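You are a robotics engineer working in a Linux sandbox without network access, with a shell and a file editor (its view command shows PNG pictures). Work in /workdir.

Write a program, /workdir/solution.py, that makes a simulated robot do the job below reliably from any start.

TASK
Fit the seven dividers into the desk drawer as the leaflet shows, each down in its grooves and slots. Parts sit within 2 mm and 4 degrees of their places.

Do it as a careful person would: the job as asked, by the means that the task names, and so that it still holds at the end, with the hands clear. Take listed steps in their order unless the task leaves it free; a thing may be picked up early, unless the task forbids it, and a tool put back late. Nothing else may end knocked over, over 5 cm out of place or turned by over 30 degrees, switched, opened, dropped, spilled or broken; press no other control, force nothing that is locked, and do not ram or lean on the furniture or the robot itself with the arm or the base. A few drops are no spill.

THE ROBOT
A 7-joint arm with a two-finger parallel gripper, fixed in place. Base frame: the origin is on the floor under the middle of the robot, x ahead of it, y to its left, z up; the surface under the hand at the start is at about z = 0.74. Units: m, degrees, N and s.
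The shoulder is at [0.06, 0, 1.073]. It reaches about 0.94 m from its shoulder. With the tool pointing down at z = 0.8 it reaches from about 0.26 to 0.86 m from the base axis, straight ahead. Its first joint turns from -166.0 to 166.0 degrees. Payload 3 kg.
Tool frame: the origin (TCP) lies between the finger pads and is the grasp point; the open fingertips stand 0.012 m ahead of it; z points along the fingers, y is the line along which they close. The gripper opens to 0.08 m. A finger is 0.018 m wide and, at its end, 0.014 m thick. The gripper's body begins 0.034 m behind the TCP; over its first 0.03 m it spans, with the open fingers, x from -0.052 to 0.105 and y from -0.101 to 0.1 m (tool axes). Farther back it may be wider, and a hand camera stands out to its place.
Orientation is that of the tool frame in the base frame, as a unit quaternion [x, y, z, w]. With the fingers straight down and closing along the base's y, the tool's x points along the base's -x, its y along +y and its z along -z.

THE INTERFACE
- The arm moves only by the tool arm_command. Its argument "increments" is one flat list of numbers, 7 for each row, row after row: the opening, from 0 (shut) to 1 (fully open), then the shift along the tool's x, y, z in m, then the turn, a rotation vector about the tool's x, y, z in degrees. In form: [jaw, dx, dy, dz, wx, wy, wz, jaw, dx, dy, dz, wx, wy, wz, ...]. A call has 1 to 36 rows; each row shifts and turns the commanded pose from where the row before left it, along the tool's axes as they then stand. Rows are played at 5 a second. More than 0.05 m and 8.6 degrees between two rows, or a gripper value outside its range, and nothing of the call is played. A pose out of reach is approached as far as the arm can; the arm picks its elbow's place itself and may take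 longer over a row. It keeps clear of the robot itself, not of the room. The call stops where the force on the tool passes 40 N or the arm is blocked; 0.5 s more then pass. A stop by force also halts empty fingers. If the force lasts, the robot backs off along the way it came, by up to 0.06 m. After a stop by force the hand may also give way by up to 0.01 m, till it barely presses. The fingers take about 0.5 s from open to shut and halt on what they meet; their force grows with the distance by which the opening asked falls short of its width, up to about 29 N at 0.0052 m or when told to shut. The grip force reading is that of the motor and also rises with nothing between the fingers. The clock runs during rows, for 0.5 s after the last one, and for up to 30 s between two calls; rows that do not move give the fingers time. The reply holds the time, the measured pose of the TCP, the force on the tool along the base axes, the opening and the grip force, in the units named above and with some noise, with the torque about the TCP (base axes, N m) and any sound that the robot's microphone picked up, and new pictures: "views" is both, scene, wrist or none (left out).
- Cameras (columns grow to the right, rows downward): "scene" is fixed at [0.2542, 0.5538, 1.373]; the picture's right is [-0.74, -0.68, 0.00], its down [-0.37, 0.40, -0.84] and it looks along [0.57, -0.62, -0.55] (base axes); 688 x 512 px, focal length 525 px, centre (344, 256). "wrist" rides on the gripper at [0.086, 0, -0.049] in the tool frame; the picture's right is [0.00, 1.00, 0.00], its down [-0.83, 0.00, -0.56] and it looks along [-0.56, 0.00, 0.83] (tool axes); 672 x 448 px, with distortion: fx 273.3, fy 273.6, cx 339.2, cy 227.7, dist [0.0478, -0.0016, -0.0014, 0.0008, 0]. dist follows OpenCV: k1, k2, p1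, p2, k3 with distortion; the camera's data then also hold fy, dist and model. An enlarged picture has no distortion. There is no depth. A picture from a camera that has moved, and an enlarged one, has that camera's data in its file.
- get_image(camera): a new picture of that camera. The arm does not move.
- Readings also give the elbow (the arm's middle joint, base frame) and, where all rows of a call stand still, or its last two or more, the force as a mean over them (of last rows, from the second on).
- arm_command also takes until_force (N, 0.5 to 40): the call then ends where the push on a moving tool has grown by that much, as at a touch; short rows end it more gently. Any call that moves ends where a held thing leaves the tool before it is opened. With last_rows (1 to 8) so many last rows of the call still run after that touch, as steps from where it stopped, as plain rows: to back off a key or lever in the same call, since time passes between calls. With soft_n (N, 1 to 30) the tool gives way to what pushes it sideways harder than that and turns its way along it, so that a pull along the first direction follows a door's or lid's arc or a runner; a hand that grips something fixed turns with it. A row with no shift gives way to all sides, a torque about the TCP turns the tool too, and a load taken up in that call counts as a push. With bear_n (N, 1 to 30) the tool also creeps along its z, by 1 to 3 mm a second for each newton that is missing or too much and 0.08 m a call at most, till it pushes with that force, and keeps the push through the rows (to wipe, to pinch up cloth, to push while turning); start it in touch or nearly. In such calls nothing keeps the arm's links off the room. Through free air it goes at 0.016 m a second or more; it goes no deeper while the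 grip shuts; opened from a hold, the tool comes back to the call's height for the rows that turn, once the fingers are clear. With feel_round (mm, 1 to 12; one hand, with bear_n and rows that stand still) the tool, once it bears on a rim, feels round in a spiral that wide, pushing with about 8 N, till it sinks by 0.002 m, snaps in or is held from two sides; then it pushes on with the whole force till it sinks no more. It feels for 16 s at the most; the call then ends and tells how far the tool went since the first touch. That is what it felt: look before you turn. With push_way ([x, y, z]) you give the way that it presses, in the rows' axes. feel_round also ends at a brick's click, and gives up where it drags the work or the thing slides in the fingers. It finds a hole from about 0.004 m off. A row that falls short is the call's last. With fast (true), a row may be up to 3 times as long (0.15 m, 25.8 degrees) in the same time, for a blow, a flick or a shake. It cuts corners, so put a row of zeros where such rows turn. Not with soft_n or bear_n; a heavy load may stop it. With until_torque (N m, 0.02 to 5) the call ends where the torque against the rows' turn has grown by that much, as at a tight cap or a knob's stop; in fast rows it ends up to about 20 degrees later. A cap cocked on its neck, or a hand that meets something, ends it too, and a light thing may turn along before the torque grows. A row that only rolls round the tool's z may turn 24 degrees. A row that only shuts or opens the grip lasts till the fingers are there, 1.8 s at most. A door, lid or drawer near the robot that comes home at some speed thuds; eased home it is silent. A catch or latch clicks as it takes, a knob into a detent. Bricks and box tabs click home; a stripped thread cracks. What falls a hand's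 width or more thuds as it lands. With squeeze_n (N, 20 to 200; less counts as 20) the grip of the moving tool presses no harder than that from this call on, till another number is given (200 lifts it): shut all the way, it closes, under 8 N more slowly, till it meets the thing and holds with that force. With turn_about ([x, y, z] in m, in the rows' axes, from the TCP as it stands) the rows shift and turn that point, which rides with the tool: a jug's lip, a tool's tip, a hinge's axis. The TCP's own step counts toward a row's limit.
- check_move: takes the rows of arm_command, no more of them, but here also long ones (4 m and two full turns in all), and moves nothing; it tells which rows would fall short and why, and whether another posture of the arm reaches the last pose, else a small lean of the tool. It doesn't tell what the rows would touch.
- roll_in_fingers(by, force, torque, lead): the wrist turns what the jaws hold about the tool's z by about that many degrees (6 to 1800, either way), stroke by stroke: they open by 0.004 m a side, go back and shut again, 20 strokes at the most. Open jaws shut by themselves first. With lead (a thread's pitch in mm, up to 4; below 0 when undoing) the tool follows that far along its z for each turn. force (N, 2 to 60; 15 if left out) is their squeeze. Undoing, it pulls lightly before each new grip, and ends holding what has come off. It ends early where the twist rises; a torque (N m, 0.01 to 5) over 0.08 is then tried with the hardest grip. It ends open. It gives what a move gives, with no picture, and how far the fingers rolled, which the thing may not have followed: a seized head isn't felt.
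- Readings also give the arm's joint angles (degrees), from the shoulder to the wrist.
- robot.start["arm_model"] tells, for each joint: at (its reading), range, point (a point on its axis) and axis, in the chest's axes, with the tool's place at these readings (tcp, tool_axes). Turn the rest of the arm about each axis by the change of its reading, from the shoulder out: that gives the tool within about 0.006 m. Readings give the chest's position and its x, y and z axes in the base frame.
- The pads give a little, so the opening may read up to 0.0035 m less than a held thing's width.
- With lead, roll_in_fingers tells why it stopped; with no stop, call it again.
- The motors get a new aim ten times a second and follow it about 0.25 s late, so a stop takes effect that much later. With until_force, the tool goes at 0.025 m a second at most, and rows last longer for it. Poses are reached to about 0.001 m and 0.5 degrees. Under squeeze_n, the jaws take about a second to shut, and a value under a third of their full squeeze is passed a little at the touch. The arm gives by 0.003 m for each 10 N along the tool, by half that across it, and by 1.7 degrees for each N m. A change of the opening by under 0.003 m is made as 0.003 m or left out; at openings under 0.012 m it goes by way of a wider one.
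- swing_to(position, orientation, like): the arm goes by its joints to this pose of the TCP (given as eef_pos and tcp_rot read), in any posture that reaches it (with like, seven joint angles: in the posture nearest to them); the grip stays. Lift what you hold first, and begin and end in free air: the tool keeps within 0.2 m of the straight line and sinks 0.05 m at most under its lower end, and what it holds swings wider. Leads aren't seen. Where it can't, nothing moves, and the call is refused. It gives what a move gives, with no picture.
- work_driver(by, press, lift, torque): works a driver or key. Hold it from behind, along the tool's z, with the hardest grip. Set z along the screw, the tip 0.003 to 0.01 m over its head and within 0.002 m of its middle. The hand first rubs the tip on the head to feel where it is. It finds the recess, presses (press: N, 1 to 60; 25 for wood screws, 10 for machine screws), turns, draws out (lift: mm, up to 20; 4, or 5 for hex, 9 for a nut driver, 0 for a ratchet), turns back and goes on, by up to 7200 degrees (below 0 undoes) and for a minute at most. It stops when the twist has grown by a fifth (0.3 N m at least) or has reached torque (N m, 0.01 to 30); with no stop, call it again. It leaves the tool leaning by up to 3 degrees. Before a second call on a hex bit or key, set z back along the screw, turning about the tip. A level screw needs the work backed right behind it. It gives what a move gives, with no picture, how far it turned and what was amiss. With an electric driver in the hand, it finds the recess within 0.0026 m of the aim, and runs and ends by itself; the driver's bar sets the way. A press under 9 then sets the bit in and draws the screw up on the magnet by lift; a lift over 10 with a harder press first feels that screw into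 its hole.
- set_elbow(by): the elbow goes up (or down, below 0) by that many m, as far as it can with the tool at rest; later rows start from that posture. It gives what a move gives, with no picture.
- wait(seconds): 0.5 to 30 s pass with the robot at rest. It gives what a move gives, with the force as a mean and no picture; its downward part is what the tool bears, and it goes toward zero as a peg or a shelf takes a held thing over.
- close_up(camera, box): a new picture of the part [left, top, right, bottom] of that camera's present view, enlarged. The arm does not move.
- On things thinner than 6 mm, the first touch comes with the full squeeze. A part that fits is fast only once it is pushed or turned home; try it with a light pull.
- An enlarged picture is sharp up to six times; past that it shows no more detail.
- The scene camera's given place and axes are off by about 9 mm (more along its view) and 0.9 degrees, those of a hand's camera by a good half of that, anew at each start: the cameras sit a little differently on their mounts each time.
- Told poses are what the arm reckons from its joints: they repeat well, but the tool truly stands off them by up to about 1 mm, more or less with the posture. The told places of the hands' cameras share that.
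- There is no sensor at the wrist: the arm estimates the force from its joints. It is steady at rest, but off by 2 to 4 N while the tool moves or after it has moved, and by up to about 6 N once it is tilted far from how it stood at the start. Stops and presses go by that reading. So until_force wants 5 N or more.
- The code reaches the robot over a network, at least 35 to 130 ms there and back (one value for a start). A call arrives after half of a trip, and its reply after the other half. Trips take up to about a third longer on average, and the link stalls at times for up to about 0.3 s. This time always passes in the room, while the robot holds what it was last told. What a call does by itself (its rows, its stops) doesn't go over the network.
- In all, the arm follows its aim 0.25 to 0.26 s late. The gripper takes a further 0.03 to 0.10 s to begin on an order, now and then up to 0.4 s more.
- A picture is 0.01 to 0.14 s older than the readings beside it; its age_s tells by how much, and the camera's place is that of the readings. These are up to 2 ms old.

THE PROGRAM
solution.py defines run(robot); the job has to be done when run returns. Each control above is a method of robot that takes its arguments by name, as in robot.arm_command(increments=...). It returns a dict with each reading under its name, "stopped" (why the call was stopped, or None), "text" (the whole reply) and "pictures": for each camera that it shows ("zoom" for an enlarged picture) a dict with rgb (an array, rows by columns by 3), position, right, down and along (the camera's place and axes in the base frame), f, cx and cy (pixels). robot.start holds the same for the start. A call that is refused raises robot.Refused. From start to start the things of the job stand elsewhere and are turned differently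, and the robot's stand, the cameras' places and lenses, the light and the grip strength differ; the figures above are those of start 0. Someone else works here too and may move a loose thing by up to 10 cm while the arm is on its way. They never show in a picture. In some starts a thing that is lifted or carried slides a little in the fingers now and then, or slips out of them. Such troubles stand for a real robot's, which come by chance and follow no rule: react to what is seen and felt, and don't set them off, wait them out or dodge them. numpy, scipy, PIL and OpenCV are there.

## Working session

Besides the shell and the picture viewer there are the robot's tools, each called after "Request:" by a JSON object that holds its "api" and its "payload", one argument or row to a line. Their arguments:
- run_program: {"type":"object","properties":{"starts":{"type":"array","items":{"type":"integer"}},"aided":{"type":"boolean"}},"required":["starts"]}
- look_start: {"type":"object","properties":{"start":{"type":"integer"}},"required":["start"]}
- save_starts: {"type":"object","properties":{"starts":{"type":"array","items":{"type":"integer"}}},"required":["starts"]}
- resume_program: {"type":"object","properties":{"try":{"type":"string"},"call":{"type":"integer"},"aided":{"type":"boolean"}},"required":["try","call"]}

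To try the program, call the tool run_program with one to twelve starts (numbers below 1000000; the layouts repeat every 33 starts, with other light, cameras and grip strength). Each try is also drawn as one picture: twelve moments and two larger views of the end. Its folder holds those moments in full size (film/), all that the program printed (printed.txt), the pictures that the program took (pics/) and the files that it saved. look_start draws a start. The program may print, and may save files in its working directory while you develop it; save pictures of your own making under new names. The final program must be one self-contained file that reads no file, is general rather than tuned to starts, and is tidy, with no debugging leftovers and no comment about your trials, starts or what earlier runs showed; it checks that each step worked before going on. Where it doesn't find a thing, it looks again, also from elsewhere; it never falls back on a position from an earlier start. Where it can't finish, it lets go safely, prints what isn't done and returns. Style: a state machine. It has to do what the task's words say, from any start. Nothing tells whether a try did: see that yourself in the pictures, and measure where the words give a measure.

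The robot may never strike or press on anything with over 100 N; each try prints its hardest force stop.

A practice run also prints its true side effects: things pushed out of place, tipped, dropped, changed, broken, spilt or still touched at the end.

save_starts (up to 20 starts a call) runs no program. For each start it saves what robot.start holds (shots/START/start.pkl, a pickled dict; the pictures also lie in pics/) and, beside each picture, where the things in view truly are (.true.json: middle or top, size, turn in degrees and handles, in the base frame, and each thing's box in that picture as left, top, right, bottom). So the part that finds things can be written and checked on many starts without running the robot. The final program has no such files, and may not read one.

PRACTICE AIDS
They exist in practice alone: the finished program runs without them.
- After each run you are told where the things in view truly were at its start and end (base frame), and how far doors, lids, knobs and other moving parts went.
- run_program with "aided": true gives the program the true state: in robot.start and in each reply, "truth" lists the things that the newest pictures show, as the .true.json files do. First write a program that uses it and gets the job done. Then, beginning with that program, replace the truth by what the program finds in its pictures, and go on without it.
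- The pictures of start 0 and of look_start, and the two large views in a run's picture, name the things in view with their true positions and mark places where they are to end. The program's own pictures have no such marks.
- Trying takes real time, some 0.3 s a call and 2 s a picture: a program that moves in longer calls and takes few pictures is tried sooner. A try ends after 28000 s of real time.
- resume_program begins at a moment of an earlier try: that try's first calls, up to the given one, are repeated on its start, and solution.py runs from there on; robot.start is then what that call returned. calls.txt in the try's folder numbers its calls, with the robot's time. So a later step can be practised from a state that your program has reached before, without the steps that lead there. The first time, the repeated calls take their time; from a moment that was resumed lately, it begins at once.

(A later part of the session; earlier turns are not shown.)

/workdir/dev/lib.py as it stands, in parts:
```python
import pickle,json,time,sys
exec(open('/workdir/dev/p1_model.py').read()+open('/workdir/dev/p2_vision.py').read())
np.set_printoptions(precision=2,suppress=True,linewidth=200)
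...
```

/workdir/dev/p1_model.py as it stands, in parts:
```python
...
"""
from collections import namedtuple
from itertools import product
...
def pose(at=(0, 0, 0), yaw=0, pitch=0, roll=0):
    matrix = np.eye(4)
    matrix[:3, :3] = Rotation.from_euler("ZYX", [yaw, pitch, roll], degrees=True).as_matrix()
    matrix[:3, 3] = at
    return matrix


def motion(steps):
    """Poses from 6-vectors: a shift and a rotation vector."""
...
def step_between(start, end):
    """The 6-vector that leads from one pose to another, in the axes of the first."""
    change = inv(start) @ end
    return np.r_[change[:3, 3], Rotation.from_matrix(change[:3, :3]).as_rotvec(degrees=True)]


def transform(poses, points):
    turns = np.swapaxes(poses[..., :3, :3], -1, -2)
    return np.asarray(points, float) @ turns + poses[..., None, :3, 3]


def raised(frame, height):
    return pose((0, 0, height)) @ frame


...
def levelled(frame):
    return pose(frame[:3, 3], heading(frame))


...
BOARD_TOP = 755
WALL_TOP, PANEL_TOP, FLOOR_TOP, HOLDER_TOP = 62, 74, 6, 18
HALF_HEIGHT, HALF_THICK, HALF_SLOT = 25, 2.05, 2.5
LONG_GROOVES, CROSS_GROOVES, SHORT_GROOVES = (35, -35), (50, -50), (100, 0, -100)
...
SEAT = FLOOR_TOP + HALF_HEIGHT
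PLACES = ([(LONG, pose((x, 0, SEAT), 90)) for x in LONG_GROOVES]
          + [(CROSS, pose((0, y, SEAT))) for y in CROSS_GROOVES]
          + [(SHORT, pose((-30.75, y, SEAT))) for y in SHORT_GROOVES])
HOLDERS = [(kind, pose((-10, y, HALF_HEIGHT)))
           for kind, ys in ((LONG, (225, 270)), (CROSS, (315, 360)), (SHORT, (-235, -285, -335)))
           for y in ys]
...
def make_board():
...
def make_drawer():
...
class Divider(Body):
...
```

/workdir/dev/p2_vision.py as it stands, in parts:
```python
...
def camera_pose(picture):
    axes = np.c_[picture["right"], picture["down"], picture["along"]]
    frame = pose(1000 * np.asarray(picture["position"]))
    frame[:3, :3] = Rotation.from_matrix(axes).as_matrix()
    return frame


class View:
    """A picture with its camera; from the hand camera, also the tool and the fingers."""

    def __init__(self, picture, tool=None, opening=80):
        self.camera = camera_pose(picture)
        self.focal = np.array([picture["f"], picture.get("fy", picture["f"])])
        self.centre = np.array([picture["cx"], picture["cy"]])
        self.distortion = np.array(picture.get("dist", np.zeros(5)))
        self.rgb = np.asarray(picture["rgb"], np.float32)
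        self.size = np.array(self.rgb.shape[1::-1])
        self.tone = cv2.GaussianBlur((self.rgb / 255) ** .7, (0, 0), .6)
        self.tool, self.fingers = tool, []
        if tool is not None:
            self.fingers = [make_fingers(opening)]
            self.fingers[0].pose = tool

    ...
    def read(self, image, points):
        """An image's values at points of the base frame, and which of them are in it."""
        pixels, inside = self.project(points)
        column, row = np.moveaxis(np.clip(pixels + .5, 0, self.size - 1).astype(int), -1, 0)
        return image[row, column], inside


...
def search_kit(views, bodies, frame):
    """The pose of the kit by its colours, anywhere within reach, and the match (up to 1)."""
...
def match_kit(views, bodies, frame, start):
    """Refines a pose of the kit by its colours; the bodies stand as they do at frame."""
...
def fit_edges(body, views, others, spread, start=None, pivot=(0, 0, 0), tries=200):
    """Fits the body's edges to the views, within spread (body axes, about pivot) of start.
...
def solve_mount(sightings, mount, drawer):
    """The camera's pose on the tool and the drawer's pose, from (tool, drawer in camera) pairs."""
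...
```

```bash
cd /workdir; sed -i 's/25, 2.05, 2.5/25, 2, 2.5/' dev/p1_model.py
python3 - <<'EOF'
s=open('/workdir/dev/p2_vision.py').read()
old=s[s.index('    def __init__(self, picture, tool=None'):s.index('        self.focal =')]
new='''    def __init__(self, picture, tool=None, opening=80, mount=None):
        self.camera = camera_pose(picture) if mount is None else tool @ mount
'''
s=s.replace(old,new)
open('/workdir/dev/p2_vision.py','w').write(s)
EOF
cat > dev/p3_arm.py <<'EOF'
# ---------------------------------------------------------------------------------- the arm

TOOL_DOWN = pose(pitch=180)
SHOULDER, REACH = np.array([60, 0]), 785
TOUCH_FORCE = 8


class Arm:
    """Moves the tool to poses of the base frame, and takes pictures."""

    def __init__(self, robot):
        self.robot = robot
        self.note(robot.start)
        self.aim, self.opening = self.tool, self.width
        self.told_mount = inv(self.tool) @ camera_pose(robot.start["pictures"]["wrist"])
        self.mount = self.told_mount

    def note(self, reply):
        self.tool = pose(1000 * np.asarray(reply["eef_pos"]))
        self.tool[:3, :3] = Rotation.from_quat(reply["tcp_rot"]).as_matrix()
        self.width = 1000 * reply["width"]

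    def rows_through(self, targets, stride):
        rows, aim = [], self.aim
        for target in targets:
            start, whole = aim, step_between(aim, target)
            count = int(max(norm(whole[:3]) / stride, norm(whole[3:]) / 7)) + 1
            for share in np.arange(1, count + 1) / count:
                step = step_between(aim, start @ motion(whole * share))
                step = np.r_[step[:3].round(1), step[3:].round(2)]
                aim = aim @ motion(step)
                rows.append((step, aim))
        return rows + [(np.zeros(6), aim)] * 2

    def move(self, *targets, stride=35, **options):
        """Goes through the targets in straight lines; tells whether nothing stopped it."""
        rows = self.rows_through(targets, stride)
        for first in range(0, len(rows), 36):
            part = rows[first:first + 36]
            increments = [np.r_[self.opening / 80, step[:3] / 1000, step[3:]] for step, _ in part]
            reply = self.robot.arm_command(increments=np.ravel(increments).tolist(), **options)
            self.note(reply)
            self.aim = part[-1][1]
            lag = step_between(self.aim, self.tool)
            if reply["stopped"] or norm(lag[:3]) > 4 or norm(lag[3:]) > 2:
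                self.aim = self.tool
                return False
        return True

    def touch(self, target, force=TOUCH_FORCE):
        """Goes gently toward the target; tells whether the way was free."""
        return self.move(target, stride=4, until_force=force)

    def set_opening(self, opening):
        self.opening = opening
        self.move(self.aim)

    def holds(self, size):
        return self.opening < size and size - 2 < self.width < size + 2

    def view_of(self, picture):
        tool = camera_pose(picture) @ inv(self.told_mount)
        return View(picture, tool, self.width, self.mount)

    def look(self):
        return self.view_of(self.robot.get_image(camera="wrist")["pictures"]["wrist"])

    def look_from_room(self):
        return View(self.robot.get_image(camera="scene")["pictures"]["scene"])


EOF
cat > dev/p4_job.py <<'EOF'
# ---------------------------------------------------------------------------------- the job

GRIP_HEIGHT = 17.5        # of the TCP over the middle of a divider
TRAVEL_HEIGHT = 145       # of the TCP over the board
HOVER, ENTERED, THROUGH = 66, 55, 25    # of a divider's lower edge over the board
APPROACH_OPENING, RELEASE_OPENING = 24, 16
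CALIBRATION_POSES = [pose((-30, 0, 185), 0, 15), pose((-20, -10, 160), -60), pose((-10, 0, 160)),
                     pose((-60, 0, 210), 0, -15), pose((-20, -20, 170), 80)]


class GiveUp(Exception):
    pass


def corners(kind, frame):
    """The two ends of a divider's lower edge."""
    return transform(frame, [(-kind.half, 0, -HALF_HEIGHT), (kind.half, 0, -HALF_HEIGHT)])


class Job:
    """The state machine: each state is a method that returns the next one."""

    def __init__(self, robot):
        self.arm = Arm(robot)
        self.board, self.drawer = make_board(), make_drawer()
        self.dividers = [Divider(kind, holder) for kind, holder in HOLDERS]
        self.bodies = [self.board, self.drawer, *self.dividers]
        self.set_kit(pose((700, 0, BOARD_TOP)))
        pictures = robot.start["pictures"]
        self.views = [View(pictures["scene"]), self.arm.view_of(pictures["wrist"])]
        self.number = self.divider = self.grasp = None
        self.attempts = Counter()

    # ------------------------------------------------------------------------------ helpers

    def attempt(self, what, most):
        self.attempts[what, self.number] += 1
        if self.attempts[what, self.number] > most:
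            raise GiveUp(f"could not {what}")
        return self.attempts[what, self.number]

    def set_kit(self, frame):
        self.board.pose = frame
        for divider in self.dividers:
            divider.pose = frame @ divider.holder
        self.set_drawer(frame)

    def set_drawer(self, frame):
        self.drawer.pose = frame
        for divider in self.dividers:
            if divider.place is not None:
                divider.pose = frame @ PLACES[divider.place][1]

    def fit(self, body, views, spread, **options):
        others = [other for other in self.bodies if other is not body]
        return fit_edges(body, views, others, np.array(spread, float), **options)

    def fit_drawer(self, view, spread):
        fit = self.fit(self.drawer, [view], spread)
        found = fit.support > .55 and fit.score > 600
        if found:
            self.set_drawer(fit.pose)
        return found

    def over_drawer(self, offset):
        return levelled(self.drawer.pose) @ offset @ TOOL_DOWN

    def at_height(self, tool, height):
        return raised(tool, self.drawer.pose[2, 3] + height - tool[2, 3])

    def travel(self, target, stride=35):
        height = max(TRAVEL_HEIGHT, target[2, 3] - self.drawer.pose[2, 3])
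        return self.arm.move(self.at_height(self.arm.aim, height), self.at_height(target, height),
                             target, stride=stride)

    def place(self):
        return self.drawer.pose @ PLACES[self.number][1]

    def tool_for(self, frame, lower_edge):
        """The tool's pose that has the held divider over frame, its lower edge at that height."""
        return frame @ pose((0, 0, lower_edge - FLOOR_TOP)) @ inv(self.grasp)

    def measure_grasp(self, view):
        """Updates how the divider sits in the fingers; tells whether it was seen there."""
        options = dict(start=view.tool @ self.grasp, pivot=inv(self.grasp)[:3, 3])
        turned = self.fit(self.divider, [view], (.3, .3, .3, .03, 3, .2), **options)
        slid = self.fit(self.divider, [view], (5, .3, 5, .03, 5, .2), **options)
        fit = slid if slid.score > 1.15 * turned.score else turned
        self.divider.pose = fit.pose
        self.grasp = inv(view.tool) @ fit.pose
        return fit.support > .55

    # ------------------------------------------------------------------------------- states

    def survey(self):
        self.attempt("find the drawer", 4)
        frame, _ = search_kit(self.views, self.bodies, self.board.pose)
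        self.set_kit(frame)
        self.arm.move(self.over_drawer(pose((-50, 0, 260))))
        view = self.arm.look()
        self.set_kit(match_kit([view], self.bodies, frame, frame)[0])
        if self.fit_drawer(view, (10, 10, 5, .7, .7, 2)):
            self.set_kit(levelled(self.drawer.pose))
            return self.calibrate
        self.views = [self.arm.look_from_room(), view]
        return self.survey

    def calibrate(self):
        sightings = []
        for offset in CALIBRATION_POSES:
            self.arm.move(self.over_drawer(offset))
            view = self.arm.look()
            if self.fit_drawer(view, (5, 5, 4, .7, .7, 1)):
                sightings.append((view.tool, inv(view.camera) @ self.drawer.pose))
        if len(sightings) < len(CALIBRATION_POSES) - 1:
            self.views = [self.arm.look_from_room(), view]
            return self.survey
        self.arm.mount, frame = solve_mount(sightings, self.arm.told_mount, self.drawer.pose)
        self.set_kit(levelled(frame))
        return self.choose

    def choose(self):
        filled = {divider.place for divider in self.dividers}
        self.number = next((n for n in range(len(PLACES)) if n not in filled), None)
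        if self.number is None:
            return self.finish
        self.divider = next(divider for divider in self.dividers
                            if divider.place is None and divider.kind is PLACES[self.number][0])
        return self.locate

    def grip_pose(self):
        for grip in self.divider.kind.grips:
            offset = pose((grip, 0, GRIP_HEIGHT)) @ TOOL_DOWN
            tools = [levelled(self.divider.pose) @ offset, self.place() @ offset]
            if all(norm(tool[:2, 3] - SHOULDER) < REACH for tool in tools):
                break
        return tools[0]

    def locate(self):
        self.attempt("find the divider", 4)
        self.arm.opening = APPROACH_OPENING
        self.travel(raised(self.grip_pose(), 45))
        fit = self.fit(self.divider, [self.arm.look()], (6, 4, .7, .5, .1, 1))
        if fit.support < .6:
            return self.locate
        self.divider.pose = fit.pose
        return self.pick

    def pick(self):
        self.attempt("pick the divider up", 4)
        target = self.grip_pose()
        self.arm.move(raised(target, 25))
        if self.arm.touch(target):
            self.arm.set_opening(0)
            if self.arm.holds(2 * HALF_THICK):
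                view = self.arm.look()
                offset = step_between(view.tool @ TOOL_DOWN, self.divider.pose)
                self.grasp = TOOL_DOWN @ motion(offset * (1, 0, 1, 0, 1, 0))
                if self.measure_grasp(view):
                    return self.carry
        self.arm.set_opening(APPROACH_OPENING)
        return self.locate

    def carry(self):
        self.arm.move(raised(self.arm.aim, 25), stride=8)
        self.travel(self.tool_for(levelled(self.place()), HOVER + 25), stride=25)
        if not self.arm.holds(2 * HALF_THICK):
            raise GiveUp("dropped")
        view = self.arm.look()
        if not self.measure_grasp(view):
            raise GiveUp("not seen in hand")
        if not self.fit_drawer(view, (4, 4, 2, .3, .3, 1)):
            raise GiveUp("drawer not seen")
        return self.align

    def align(self):
        self.attempt("line the divider up", 8)
        aim = self.tool_for(levelled(self.place()), HOVER)
        for count in range(16):
            self.arm.move(raised(aim, 8) @ pose(yaw=1.5), raised(aim, 4), aim, stride=8)
            if not self.arm.holds(2 * HALF_THICK):
                raise GiveUp("dropped")
            view = self.arm.look()
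            if not self.measure_grasp(view):
                raise GiveUp("not seen in hand")
            if not self.fit_drawer(view, (2, 2, 1, .15, .15, .5)):
                raise GiveUp("drawer not seen")
            ends = corners(self.divider.kind, inv(self.place()) @ self.divider.pose)
            across, along = np.abs(ends[:, 1]).max(), abs(ends[:, 0].mean())
            level = np.abs(ends[:, 2] + SEAT - HOVER).max() < 2.5
            if level and max(across, along) < .4 + .03 * count:
                return self.enter
            miss = step_between(view.tool, self.tool_for(self.place(), HOVER))
            miss[3] = 0
            aim = aim @ motion(miss * (1 if count == 0 or not level else .6))
        return self.align

    def lower(self, height):
        """Lowers the held divider till its lower edge is that high, or till it meets something."""
        ends = corners(self.divider.kind, inv(self.drawer.pose) @ self.divider.pose)
        return self.arm.touch(raised(self.arm.aim, height - ends[:, 2].mean()))

    def enter(self):
        self.lower(ENTERED)
        seen = self.measure_grasp(self.arm.look())
        ends = corners(self.divider.kind, inv(self.drawer.pose) @ self.divider.pose)
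        if seen and np.abs(ends[:, 2] - ENTERED).max() < 2:
            return self.seat
        self.arm.move(raised(self.arm.aim, 18), stride=6)
        return self.align

    def seat(self):
        self.lower(FLOOR_TOP - 1)
        return self.release

    def release(self):
        self.arm.set_opening(RELEASE_OPENING)
        self.arm.move(raised(self.arm.aim, 30), stride=15)
        return self.inspect

    def inspect(self):
        side = PLACES[self.number][1][1, 3]
        self.travel(self.over_drawer(pose((-45, side - np.copysign(65, side), TRAVEL_HEIGHT))))
        view = self.arm.look()
        self.divider.pose = self.place()
        self.fit_drawer(view, (2, 2, 1, .3, .3, .5))
        fit = self.fit(self.divider, [view], (1.5, .7, 4, .5, 2, .3), start=self.place())
        ends = corners(self.divider.kind, inv(self.place()) @ fit.pose)
        if fit.support < .6 or np.abs(ends[:, 2] + HALF_HEIGHT).max() > 1.2:
            raise GiveUp("not seated")
        self.divider.place = self.number
        return self.choose

    def finish(self):
        self.travel(self.over_drawer(pose((-60, 0, 250))))
        self.arm.look()
        print("All seven dividers are in place.")


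def run(robot):
    job = Job(robot)
    state = job.survey
    try:
        while state:
            state = state()
    except GiveUp as reason:
        print("Not done:", reason)
        job.arm.look()
        job.arm.look_from_room()
EOF
sed -i 's/from collections import namedtuple/from collections import Counter, namedtuple/' dev/p1_model.py
cat > dev/tail.py <<'EOF'


# ---- practice only
import pickle as _pk, time as _time, sys as _sys
np.set_printoptions(precision=2, suppress=True, linewidth=200)
_LOG = []; _N = [0]; _TRUTH = [None]
class _Robot:
    def __init__(s, r):
        s._r = r; s.start = r.start; s.Refused = r.Refused
        _TRUTH[0] = r.start.get('truth')
    def __getattr__(s, name):
        f = getattr(s._r, name)
        def g(**kw):
            rep = f(**kw); _N[0] += 1
            lite = {k: v for k, v in rep.items() if k != 'pictures'}
            lite['pictures'] = {c: {k: v for k, v in p.items() if k != 'rgb'} for c, p in (rep.get('pictures') or {}).items()}
            for p in (rep.get('pictures') or {}).values(): p['call'] = _N[0]
            _LOG.append(('call', _N[0], name, kw, lite))
            if rep.get('truth'): _TRUTH[0] = rep['truth']
            if rep.get('stopped') or 'short' in rep['text'] or 'sound' in rep['text'] or 'heard' in rep['text']:
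                if name != 'check_move':
                    extra = [l for l in rep['text'].split('\n') if l.split(':')[0] not in ('eef_pos','tcp_rot','torque','grip_force','joint angles','elbow','chest position','chest axes','mean force','truth') and not l.startswith('joints allow')]
                    print('   !', _N[0], ' | '.join(extra)[:420])
            return rep
        return g
_view_init = View.__init__
def _vi(self, picture, *a, **k):
    _view_init(self, picture, *a, **k); self.call = picture.get('call', 0)
View.__init__ = _vi
_fit = Job.fit
def _f(self, body, views, spread, **o):
    start = o.get('start'); start = body.pose if start is None else start
    r = _fit(self, body, views, spread, **o)
    name = 'drawer' if body is self.drawer else 'div%d' % self.dividers.index(body)
    _LOG.append(('fit', views[0].call, name, dict(spread=spread, start=start, fit=tuple(r), cameras=[v.camera for v in views], calls=[v.call for v in views], tool=views[0].tool, width=self.arm.width, poses=[b.pose for b in self.bodies])))
    if VERBOSE > 1 or (VERBOSE and r.support < .62):
        print('     fit', views[0].call, name, step_between(start, r.pose), round(r.support, 2), round(r.score))
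    return r
Job.fit = _f
def _wrap(name):
    f = getattr(Job, name)
    def g(self):
        n0 = _N[0]
        nxt = f(self)
        info = ''
        if self.divider is not None and self.number is not None and name in ('align', 'enter'):
            e = corners(self.divider.kind, inv(self.place()) @ self.divider.pose)
            info = 'ends y %s x %.2f z %s grasp %s' % (e[:, 1], e[:, 0].mean(), e[:, 2] + SEAT, step_between(TOOL_DOWN, self.grasp))
        if name == 'calibrate': info = str(step_between(self.arm.told_mount, self.arm.mount)) + str(step_between(np.eye(4), self.drawer.pose))
        if name == 'seat': info = 'z %s' % corners(self.divider.kind, inv(self.drawer.pose) @ self.arm.tool @ self.grasp)[:, 2]
        if name == 'inspect': info = str(step_between(_LOG[-1][3]['start'], _LOG[-1][3]['fit'][0])) + ' %.2f' % _LOG[-1][3]['fit'][1] if _LOG[-1][0] == 'fit' else ''
        if VERBOSE or info or name not in ('choose', 'locate', 'pick', 'carry', 'release'):
            print('%s[%s] %d-%d > %s %s' % (name, self.number, n0 + 1, _N[0], getattr(nxt, '__name__', None), info))
        return nxt
    g.__name__ = name
    setattr(Job, name, g)
for _n in STATES:
    if hasattr(Job, _n): _wrap(_n)
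_run = run
def run(robot):
    try:
        _run(_Robot(robot))
    finally:
        _pk.dump(_LOG, open('log.pkl', 'wb'))
EOF
cat > dev/build.sh <<'EOF'
#!/bin/bash
# usage: build.sh final | build.sh VERBOSE [extra.py]
cd /workdir/dev
cat p[1-9]_*.py > ../solution.py
if [ "$1" != final ]; then
  echo "" >> ../solution.py
  echo "VERBOSE = $1" >> ../solution.py
  echo "STATES = $(python3 - <<'PY'
import re
s=open('/workdir/solution.py').read()
s=s[s.index('- states'):]
print(sorted(set(re.findall(r'return self\.(\w+)\s*$',s,re.M))|set(re.findall(r'return self\.(\w+) if',s))|set(re.findall(r'else self\.(\w+)\s*$',s,re.M))|{'survey'}))
PY
)" >> ../solution.py
  cat tail.py >> ../solution.py
  [ -n "$2" ] && cat $2 >> ../solution.py
fi
python3 -m py_compile ../solution.py && wc -l ../solution.py
EOF
chmod +x dev/build.sh; dev/build.sh 2; grep STATES solution.py
```

```text
826 ../solution.py
STATES = ['align', 'calibrate', 'carry', 'choose', 'enter', 'finish', 'inspect', 'locate', 'pick', 'release', 'seat', 'survey']
for _n in STATES:
```

Request:
{"api": "run_program", "payload": {
  "starts": [1],
  "aided": true
}}

```text
start 1: the program ran to its end; ended at 70 s after 48 calls; force stops 0; side effects: none; picture: runs/010_start1/film.png
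truly, at the start (base frame, m): long divider middle [0.283, 0.728, 0.78], turned 45.0 degrees; long divider middle [0.251, 0.76, 0.78], turned 45.0 degrees; cross divider middle [0.219, 0.792, 0.78], turned 45.0 degrees; cross divider middle [0.188, 0.824, 0.78], turned 45.0 degrees; short divider middle [0.608, 0.403, 0.78], turned 45.0 degrees; short divider middle [0.644, 0.368, 0.78], turned 45.0 degrees; short divider middle [0.679, 0.332, 0.78], turned 45.0 degrees; grooved desk drawer middle [0.437, 0.564, 0.792], turned -45.0 degrees; divider kit board middle [0.442, 0.569, 0.756], turned -45.0 degrees
truly, at the end (base frame, m): long divider middle [0.474, 0.601, 0.786], turned 135.0 degrees; long divider middle [0.268, 0.743, 0.775], turned 45.0 degrees; cross divider middle [0.219, 0.792, 0.78], turned 45.0 degrees; cross divider middle [0.188, 0.824, 0.78], turned 45.0 degrees; short divider middle [0.608, 0.403, 0.78], turned 45.0 degrees; short divider middle [0.644, 0.368, 0.78], turned 45.0 degrees; short divider middle [0.679, 0.332, 0.78], turned 45.0 degrees; grooved desk drawer middle [0.437, 0.564, 0.792], turned -45.0 degrees; divider kit board middle [0.442, 0.569, 0.756], turned -45.0 degrees; divider leaflet middle [0.639, 0.803, 0.873], turned -42.0 degrees
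4 div0 [-0.13 -0.34  0.09 -0.38 -0.01  0.01] 0.9 1494
locate[0] 13-14 > pick 
     fit 18 div0 [ 0.12  0.85  0.19 -0.   -0.    0.  ] 0.91 802
     fit 18 div0 [ 0.1   0.86  0.2  -0.    0.    0.  ] 0.92 805
pick[0] 15-18 > carry 
     fit 21 div0 [ 0.58  0.01 -0.44 -0.   -3.46 -0.  ] 0.41 347
     fit 21 div0 [  8.94   0.01 -18.54  -0.01   0.    -0.01] 0.69 800
     fit 21 drawer [-0.1  -0.05  0.14 -0.01 -0.09 -0.02] 0.87 2684
carry[0] 19-21 > align 
     fit 23 div0 [ 0.06 -0.   -0.04 -0.01 -0.02  0.  ] 0.7 810
     fit 23 div0 [-9.1  -0.    0.1  -0.   -0.01  0.  ] 0.9 1000
     fit 23 drawer [ 0.07 -0.08  0.04  0.01 -0.01 -0.02] 0.89 2676
     fit 25 div0 [-0.03  0.    0.02 -0.    0.    0.  ] 0.9 1001
     fit 25 div0 [-0.05  0.    0.04 -0.    0.01  0.  ] 0.9 1001
     fit 25 drawer [ 0.11  0.06 -0.13  0.01 -0.02  0.02] 0.88 2622
     fit 27 div0 [-0.01 -0.    0.01 -0.    0.01 -0.  ] 0.9 1004
     fit 27 div0 [-0.02 -0.    0.02 -0.    0.01 -0.  ] 0.9 1003
     fit 27 drawer [-0.24  0.04  0.21 -0.01  0.02  0.  ] 0.88 2620
     fit 29 div0 [ 0.01 -0.   -0.02 -0.   -0.01 -0.  ] 0.9 1003
     fit 29 div0 [ 0.02 -0.   -0.03 -0.   -0.02 -0.  ] 0.9 1003
     fit 29 drawer [ 0.34 -0.06 -0.16 -0.01  0.   -0.  ] 0.88 2626
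     fit 31 div0 [ 0.01  0.   -0.   -0.    0.    0.  ] 0.9 1000
     fit 31 div0 [ 0.01 -0.   -0.01 -0.   -0.    0.  ] 0.9 1000
     fit 31 drawer [-0.26 -0.11  0.09 -0.02  0.01 -0.01] 0.88 2611
align[0] 22-31 > enter ends y [ 0.19 -0.1 ] x -0.03 z [66.81 65.76] grasp [ -0.73   0.86 -35.78  -0.02  -0.    -0.  ]
     fit 33 div0 [-0.01 -0.    0.02 -0.    0.01 -0.  ] 0.91 1007
     fit 33 div0 [-0.02 -0.    0.02 -0.    0.01 -0.  ] 0.91 1007
enter[0] 32-33 > seat ends y [ 0.14 -0.08] x 0.14 z [55.23 54.25] grasp [ -0.75   0.86 -35.76  -0.02   0.01  -0.  ]
seat[0] 34-34 > release z [6.42 5.63]
release[0] 35-36 > inspect 
     fit 38 drawer [ 0.26  0.01 -0.1   0.1   0.04  0.04] 0.85 2451
     fit 38 div0 [-0.14  0.11  0.07  0.26  0.07 -0.13] 0.84 2342
inspect[0] 37-38 > choose [-0.14  0.11  0.07  0.26  0.07 -0.13] 0.84
choose[1] 39-38 > locate 
     fit 40 div1 [ 0.05 -0.25  0.24 -0.03 -0.01  0.02] 0.86 1436
locate[1] 39-40 > pick 
     fit 44 div1 [-0.08  0.85  0.19 -0.   -0.04  0.  ] 0.91 798
     fit 44 div1 [-0.17  0.85  0.24 -0.   -0.01 -0.  ] 0.91 799
pick[1] 41-44 > carry 
   ! 46 t: 69.8 | contact_force: [-1.1, -1.4, 0.8] | width: 0.0 | stopped in row 3: the held thing left the tool; the commanded pose is now the measured one
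Not done: dropped
```

View /workdir/runs/010_start1/film.png

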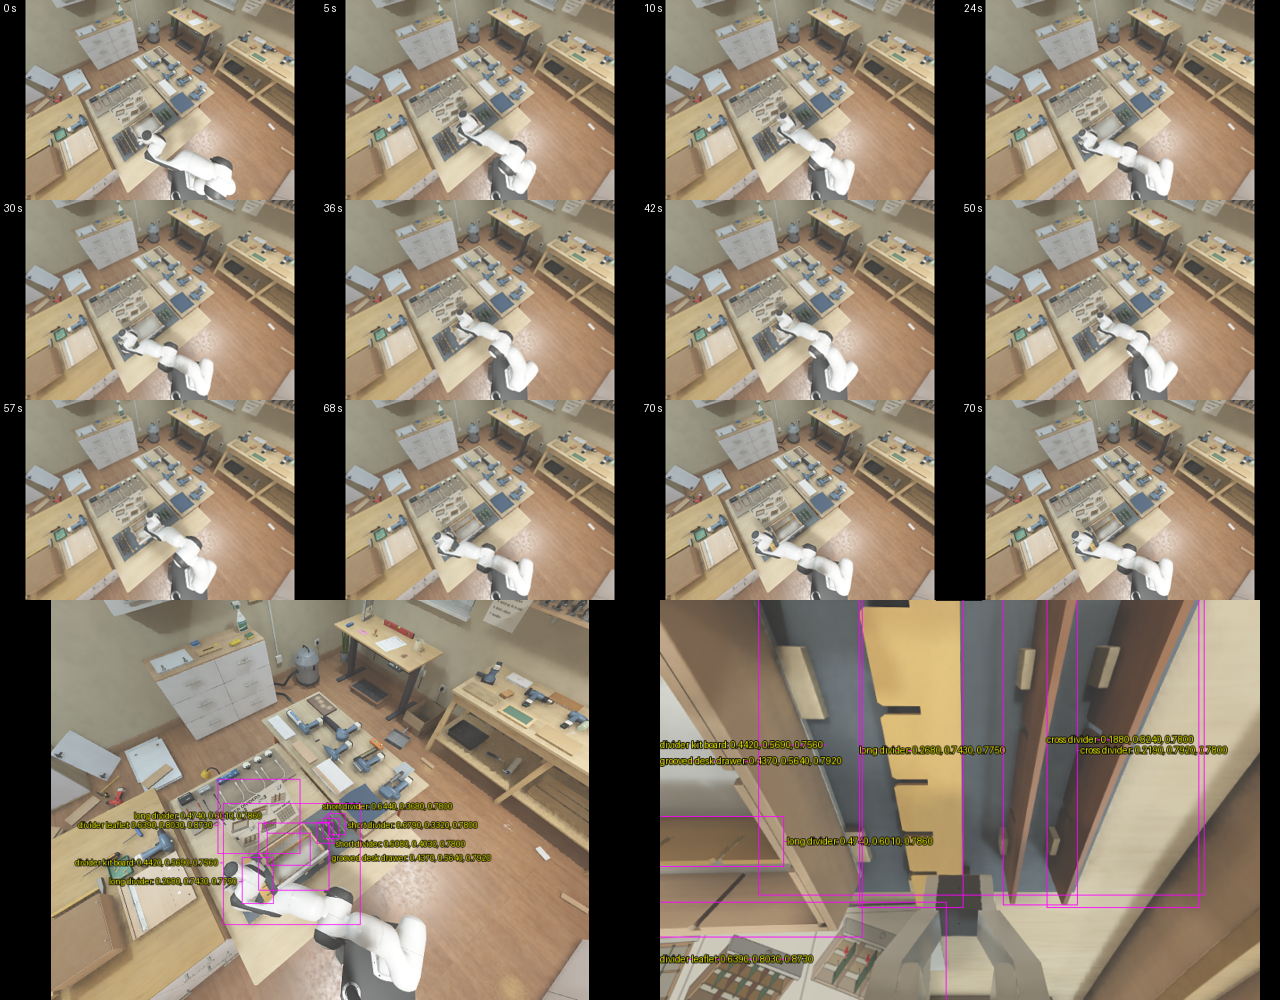

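```bash
cd /workdir; head -20 runs/010_start1/printed.txt; cat runs/010_start1/calls.txt | cut -c1-200 | sed -n 14,24p; ls runs/010_start1/pics | tr '\n' ' '; python3 -c "
import pickle
L=pickle.load(open('runs/010_start1/log.pkl','rb'))
for e in L:
    if e[0]=='call' and e[1] in (17,19,20,21,43,45,46,47):
        r=e[4]; print(e[1],e[2],len(e[3].get('increments',[]))//7,r.get('t'),r.get('eef_pos'),r.get('width'),r.get('grip_force'),r.get('contact_force'),[ (x['centre'],x['yaw'],x['tilt']) for x in r.get('truth',[]) if x['name']=='long divider'])
"
```

```text
     fit 2 drawer [ 0.59  1.49 -7.8   0.16  0.31 -0.16] 0.97 3076
survey[None] 1-2 > calibrate 
     fit 4 drawer [-1.45 -0.14 -0.32  0.26  0.16 -0.06] 0.85 4219
     fit 6 drawer [-0.09 -1.49  0.6   0.11 -0.18  0.08] 0.92 3535
     fit 8 drawer [ 1.9   1.24 -0.24 -0.14  0.22 -0.01] 0.88 4092
     fit 10 drawer [ 1.75 -0.    0.83 -0.13  0.1   0.  ] 0.92 3550
     fit 12 drawer [-2.23  2.9  -0.93 -0.29 -0.24 -0.07] 0.91 3607
calibrate[None] 3-12 > choose [ 2.03  1.23 -7.04 -0.25 -0.25  0.12][449.64 576.94 754.29   0.     0.    44.92]
choose[0] 13-12 > locate 
     fit 14 div0 [-0.13 -0.34  0.09 -0.38 -0.01  0.01] 0.9 1494
locate[0] 13-14 > pick 
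     fit 18 div0 [ 0.12  0.85  0.19 -0.   -0.    0.  ] 0.91 802
     fit 18 div0 [ 0.1   0.86  0.2  -0.    0.    0.  ] 0.92 805
pick[0] 15-18 > carry 
     fit 21 div0 [ 0.58  0.01 -0.44 -0.   -3.46 -0.  ] 0.41 347
     fit 21 div0 [  8.94   0.01 -18.54  -0.01   0.    -0.01] 0.69 800
     fit 21 drawer [-0.1  -0.05  0.14 -0.01 -0.09 -0.02] 0.87 2684
carry[0] 19-21 > align 
     fit 23 div0 [ 0.06 -0.   -0.04 -0.01 -0.02  0.  ] 0.7 810
     fit 23 div0 [-9.1  -0.    0.1  -0.   -0.01  0.  ] 0.9 1000
14 22.7 s get_image
15 24.0 s arm_command
16 26.4 s arm_command
17 27.7 s arm_command
18 27.8 s get_image
19 29.7 s arm_command
20 34.3 s arm_command
21 34.4 s get_image
22 36.4 s arm_command
23 36.4 s get_image
24 38.4 s arm_command
000_scene.json 000_scene.png 000_wrist.json 000_wrist.png 003_wrist.json 003_wrist.png 005_wrist.json 005_wrist.png 008_wrist.json 008_wrist.png 010_wrist.json 010_wrist.png 012_wrist.json 012_wrist.png 015_wrist.json 015_wrist.png 017_wrist.json 017_wrist.png 022_wrist.json 022_wrist.png 026_wrist.json 026_wrist.png 029_wrist.json 029_wrist.png 031_wrist.json 031_wrist.png 033_wrist.json 033_wrist.png 036_wrist.json 036_wrist.png 038_wrist.json 038_wrist.png 040_wrist.json 040_wrist.png 047_wrist.json 047_wrist.png 049_wrist.json 049_wrist.png 054_wrist.json 054_wrist.png 058_wrist.json 058_wrist.png 059_scene.json 059_scene.png 17 arm_command 3 27.7 [0.2836, 0.7288, 0.7969] 0.004 43.0 [-0.5, 0.0, 3.1] [([0.283, 0.729, 0.78], 45.0, 0), ([0.251, 0.76, 0.78], 45.0, 0)]
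19 arm_command 6 29.7 [0.2834, 0.7289, 0.8216] 0.0034 43.2 [-1.4, -0.8, -0.8] [([0.283, 0.729, 0.791], 45.0, 0), ([0.251, 0.76, 0.78], 45.0, 0)]
20 arm_command 20 34.3 [0.4743, 0.6026, 0.8875] 0.003 43.1 [-0.8, 0.5, 0.3] [([0.474, 0.603, 0.852], 135.0, 0), ([0.251, 0.76, 0.78], 45.0, 0)]
21 get_image 0 None None None None None [([0.474, 0.603, 0.852], 135.0, 0), ([0.251, 0.76, 0.78], 45.0, 0)]
43 arm_command 3 66.5 [0.2513, 0.7608, 0.7972] 0.004 43.1 [-1.1, -1.4, 0.9] [([0.474, 0.601, 0.786], 135.0, 0), ([0.251, 0.761, 0.78], 45.0, 0)]
45 arm_command 6 68.4 [0.2514, 0.7607, 0.8215] 0.004 43.1 [-1.4, 0.1, -0.6] [([0.474, 0.601, 0.786], 135.0, 0), ([0.251, 0.761, 0.805], 45.0, 0)]
46 arm_command 20 69.8 [0.2517, 0.761, 0.8767] 0.0 33.0 [-1.1, -1.4, 0.8] [([0.474, 0.601, 0.786], 135.0, 0), ([0.268, 0.743, 0.775], 45.0, 90)]
47 get_image 0 None None None None None [([0.474, 0.601, 0.786], 135.0, 0), ([0.268, 0.743, 0.775], 45.0, 90)]
```

```bash
cd /workdir; python3 - <<'EOF'
s=open('dev/p4_job.py').read()
s=s.replace("GRIP_HEIGHT = 17.5 ","GRIP_HEIGHT = 14   ")
s=s.replace("(5, .3, 5, .03, 5, .2)","(3, .3, 12, .03, 5, .2)")
open('dev/p4_job.py','w').write(s)
EOF
dev/build.sh 0
cat > dev/rep.py <<'EOF'
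import sys,glob,re
for d in sorted(glob.glob('/workdir/runs/%s_*'%sys.argv[1])):
    T=open(d+'/printed.txt').read().split('\n')
    print('==',d.split('/')[-1])
    pat=sys.argv[2] if len(sys.argv)>2 else '.'
    for l in T:
        if re.search(pat,l): print(l[:int(sys.argv[3]) if len(sys.argv)>3 else 200])
EOF
```

```text
826 ../solution.py
```

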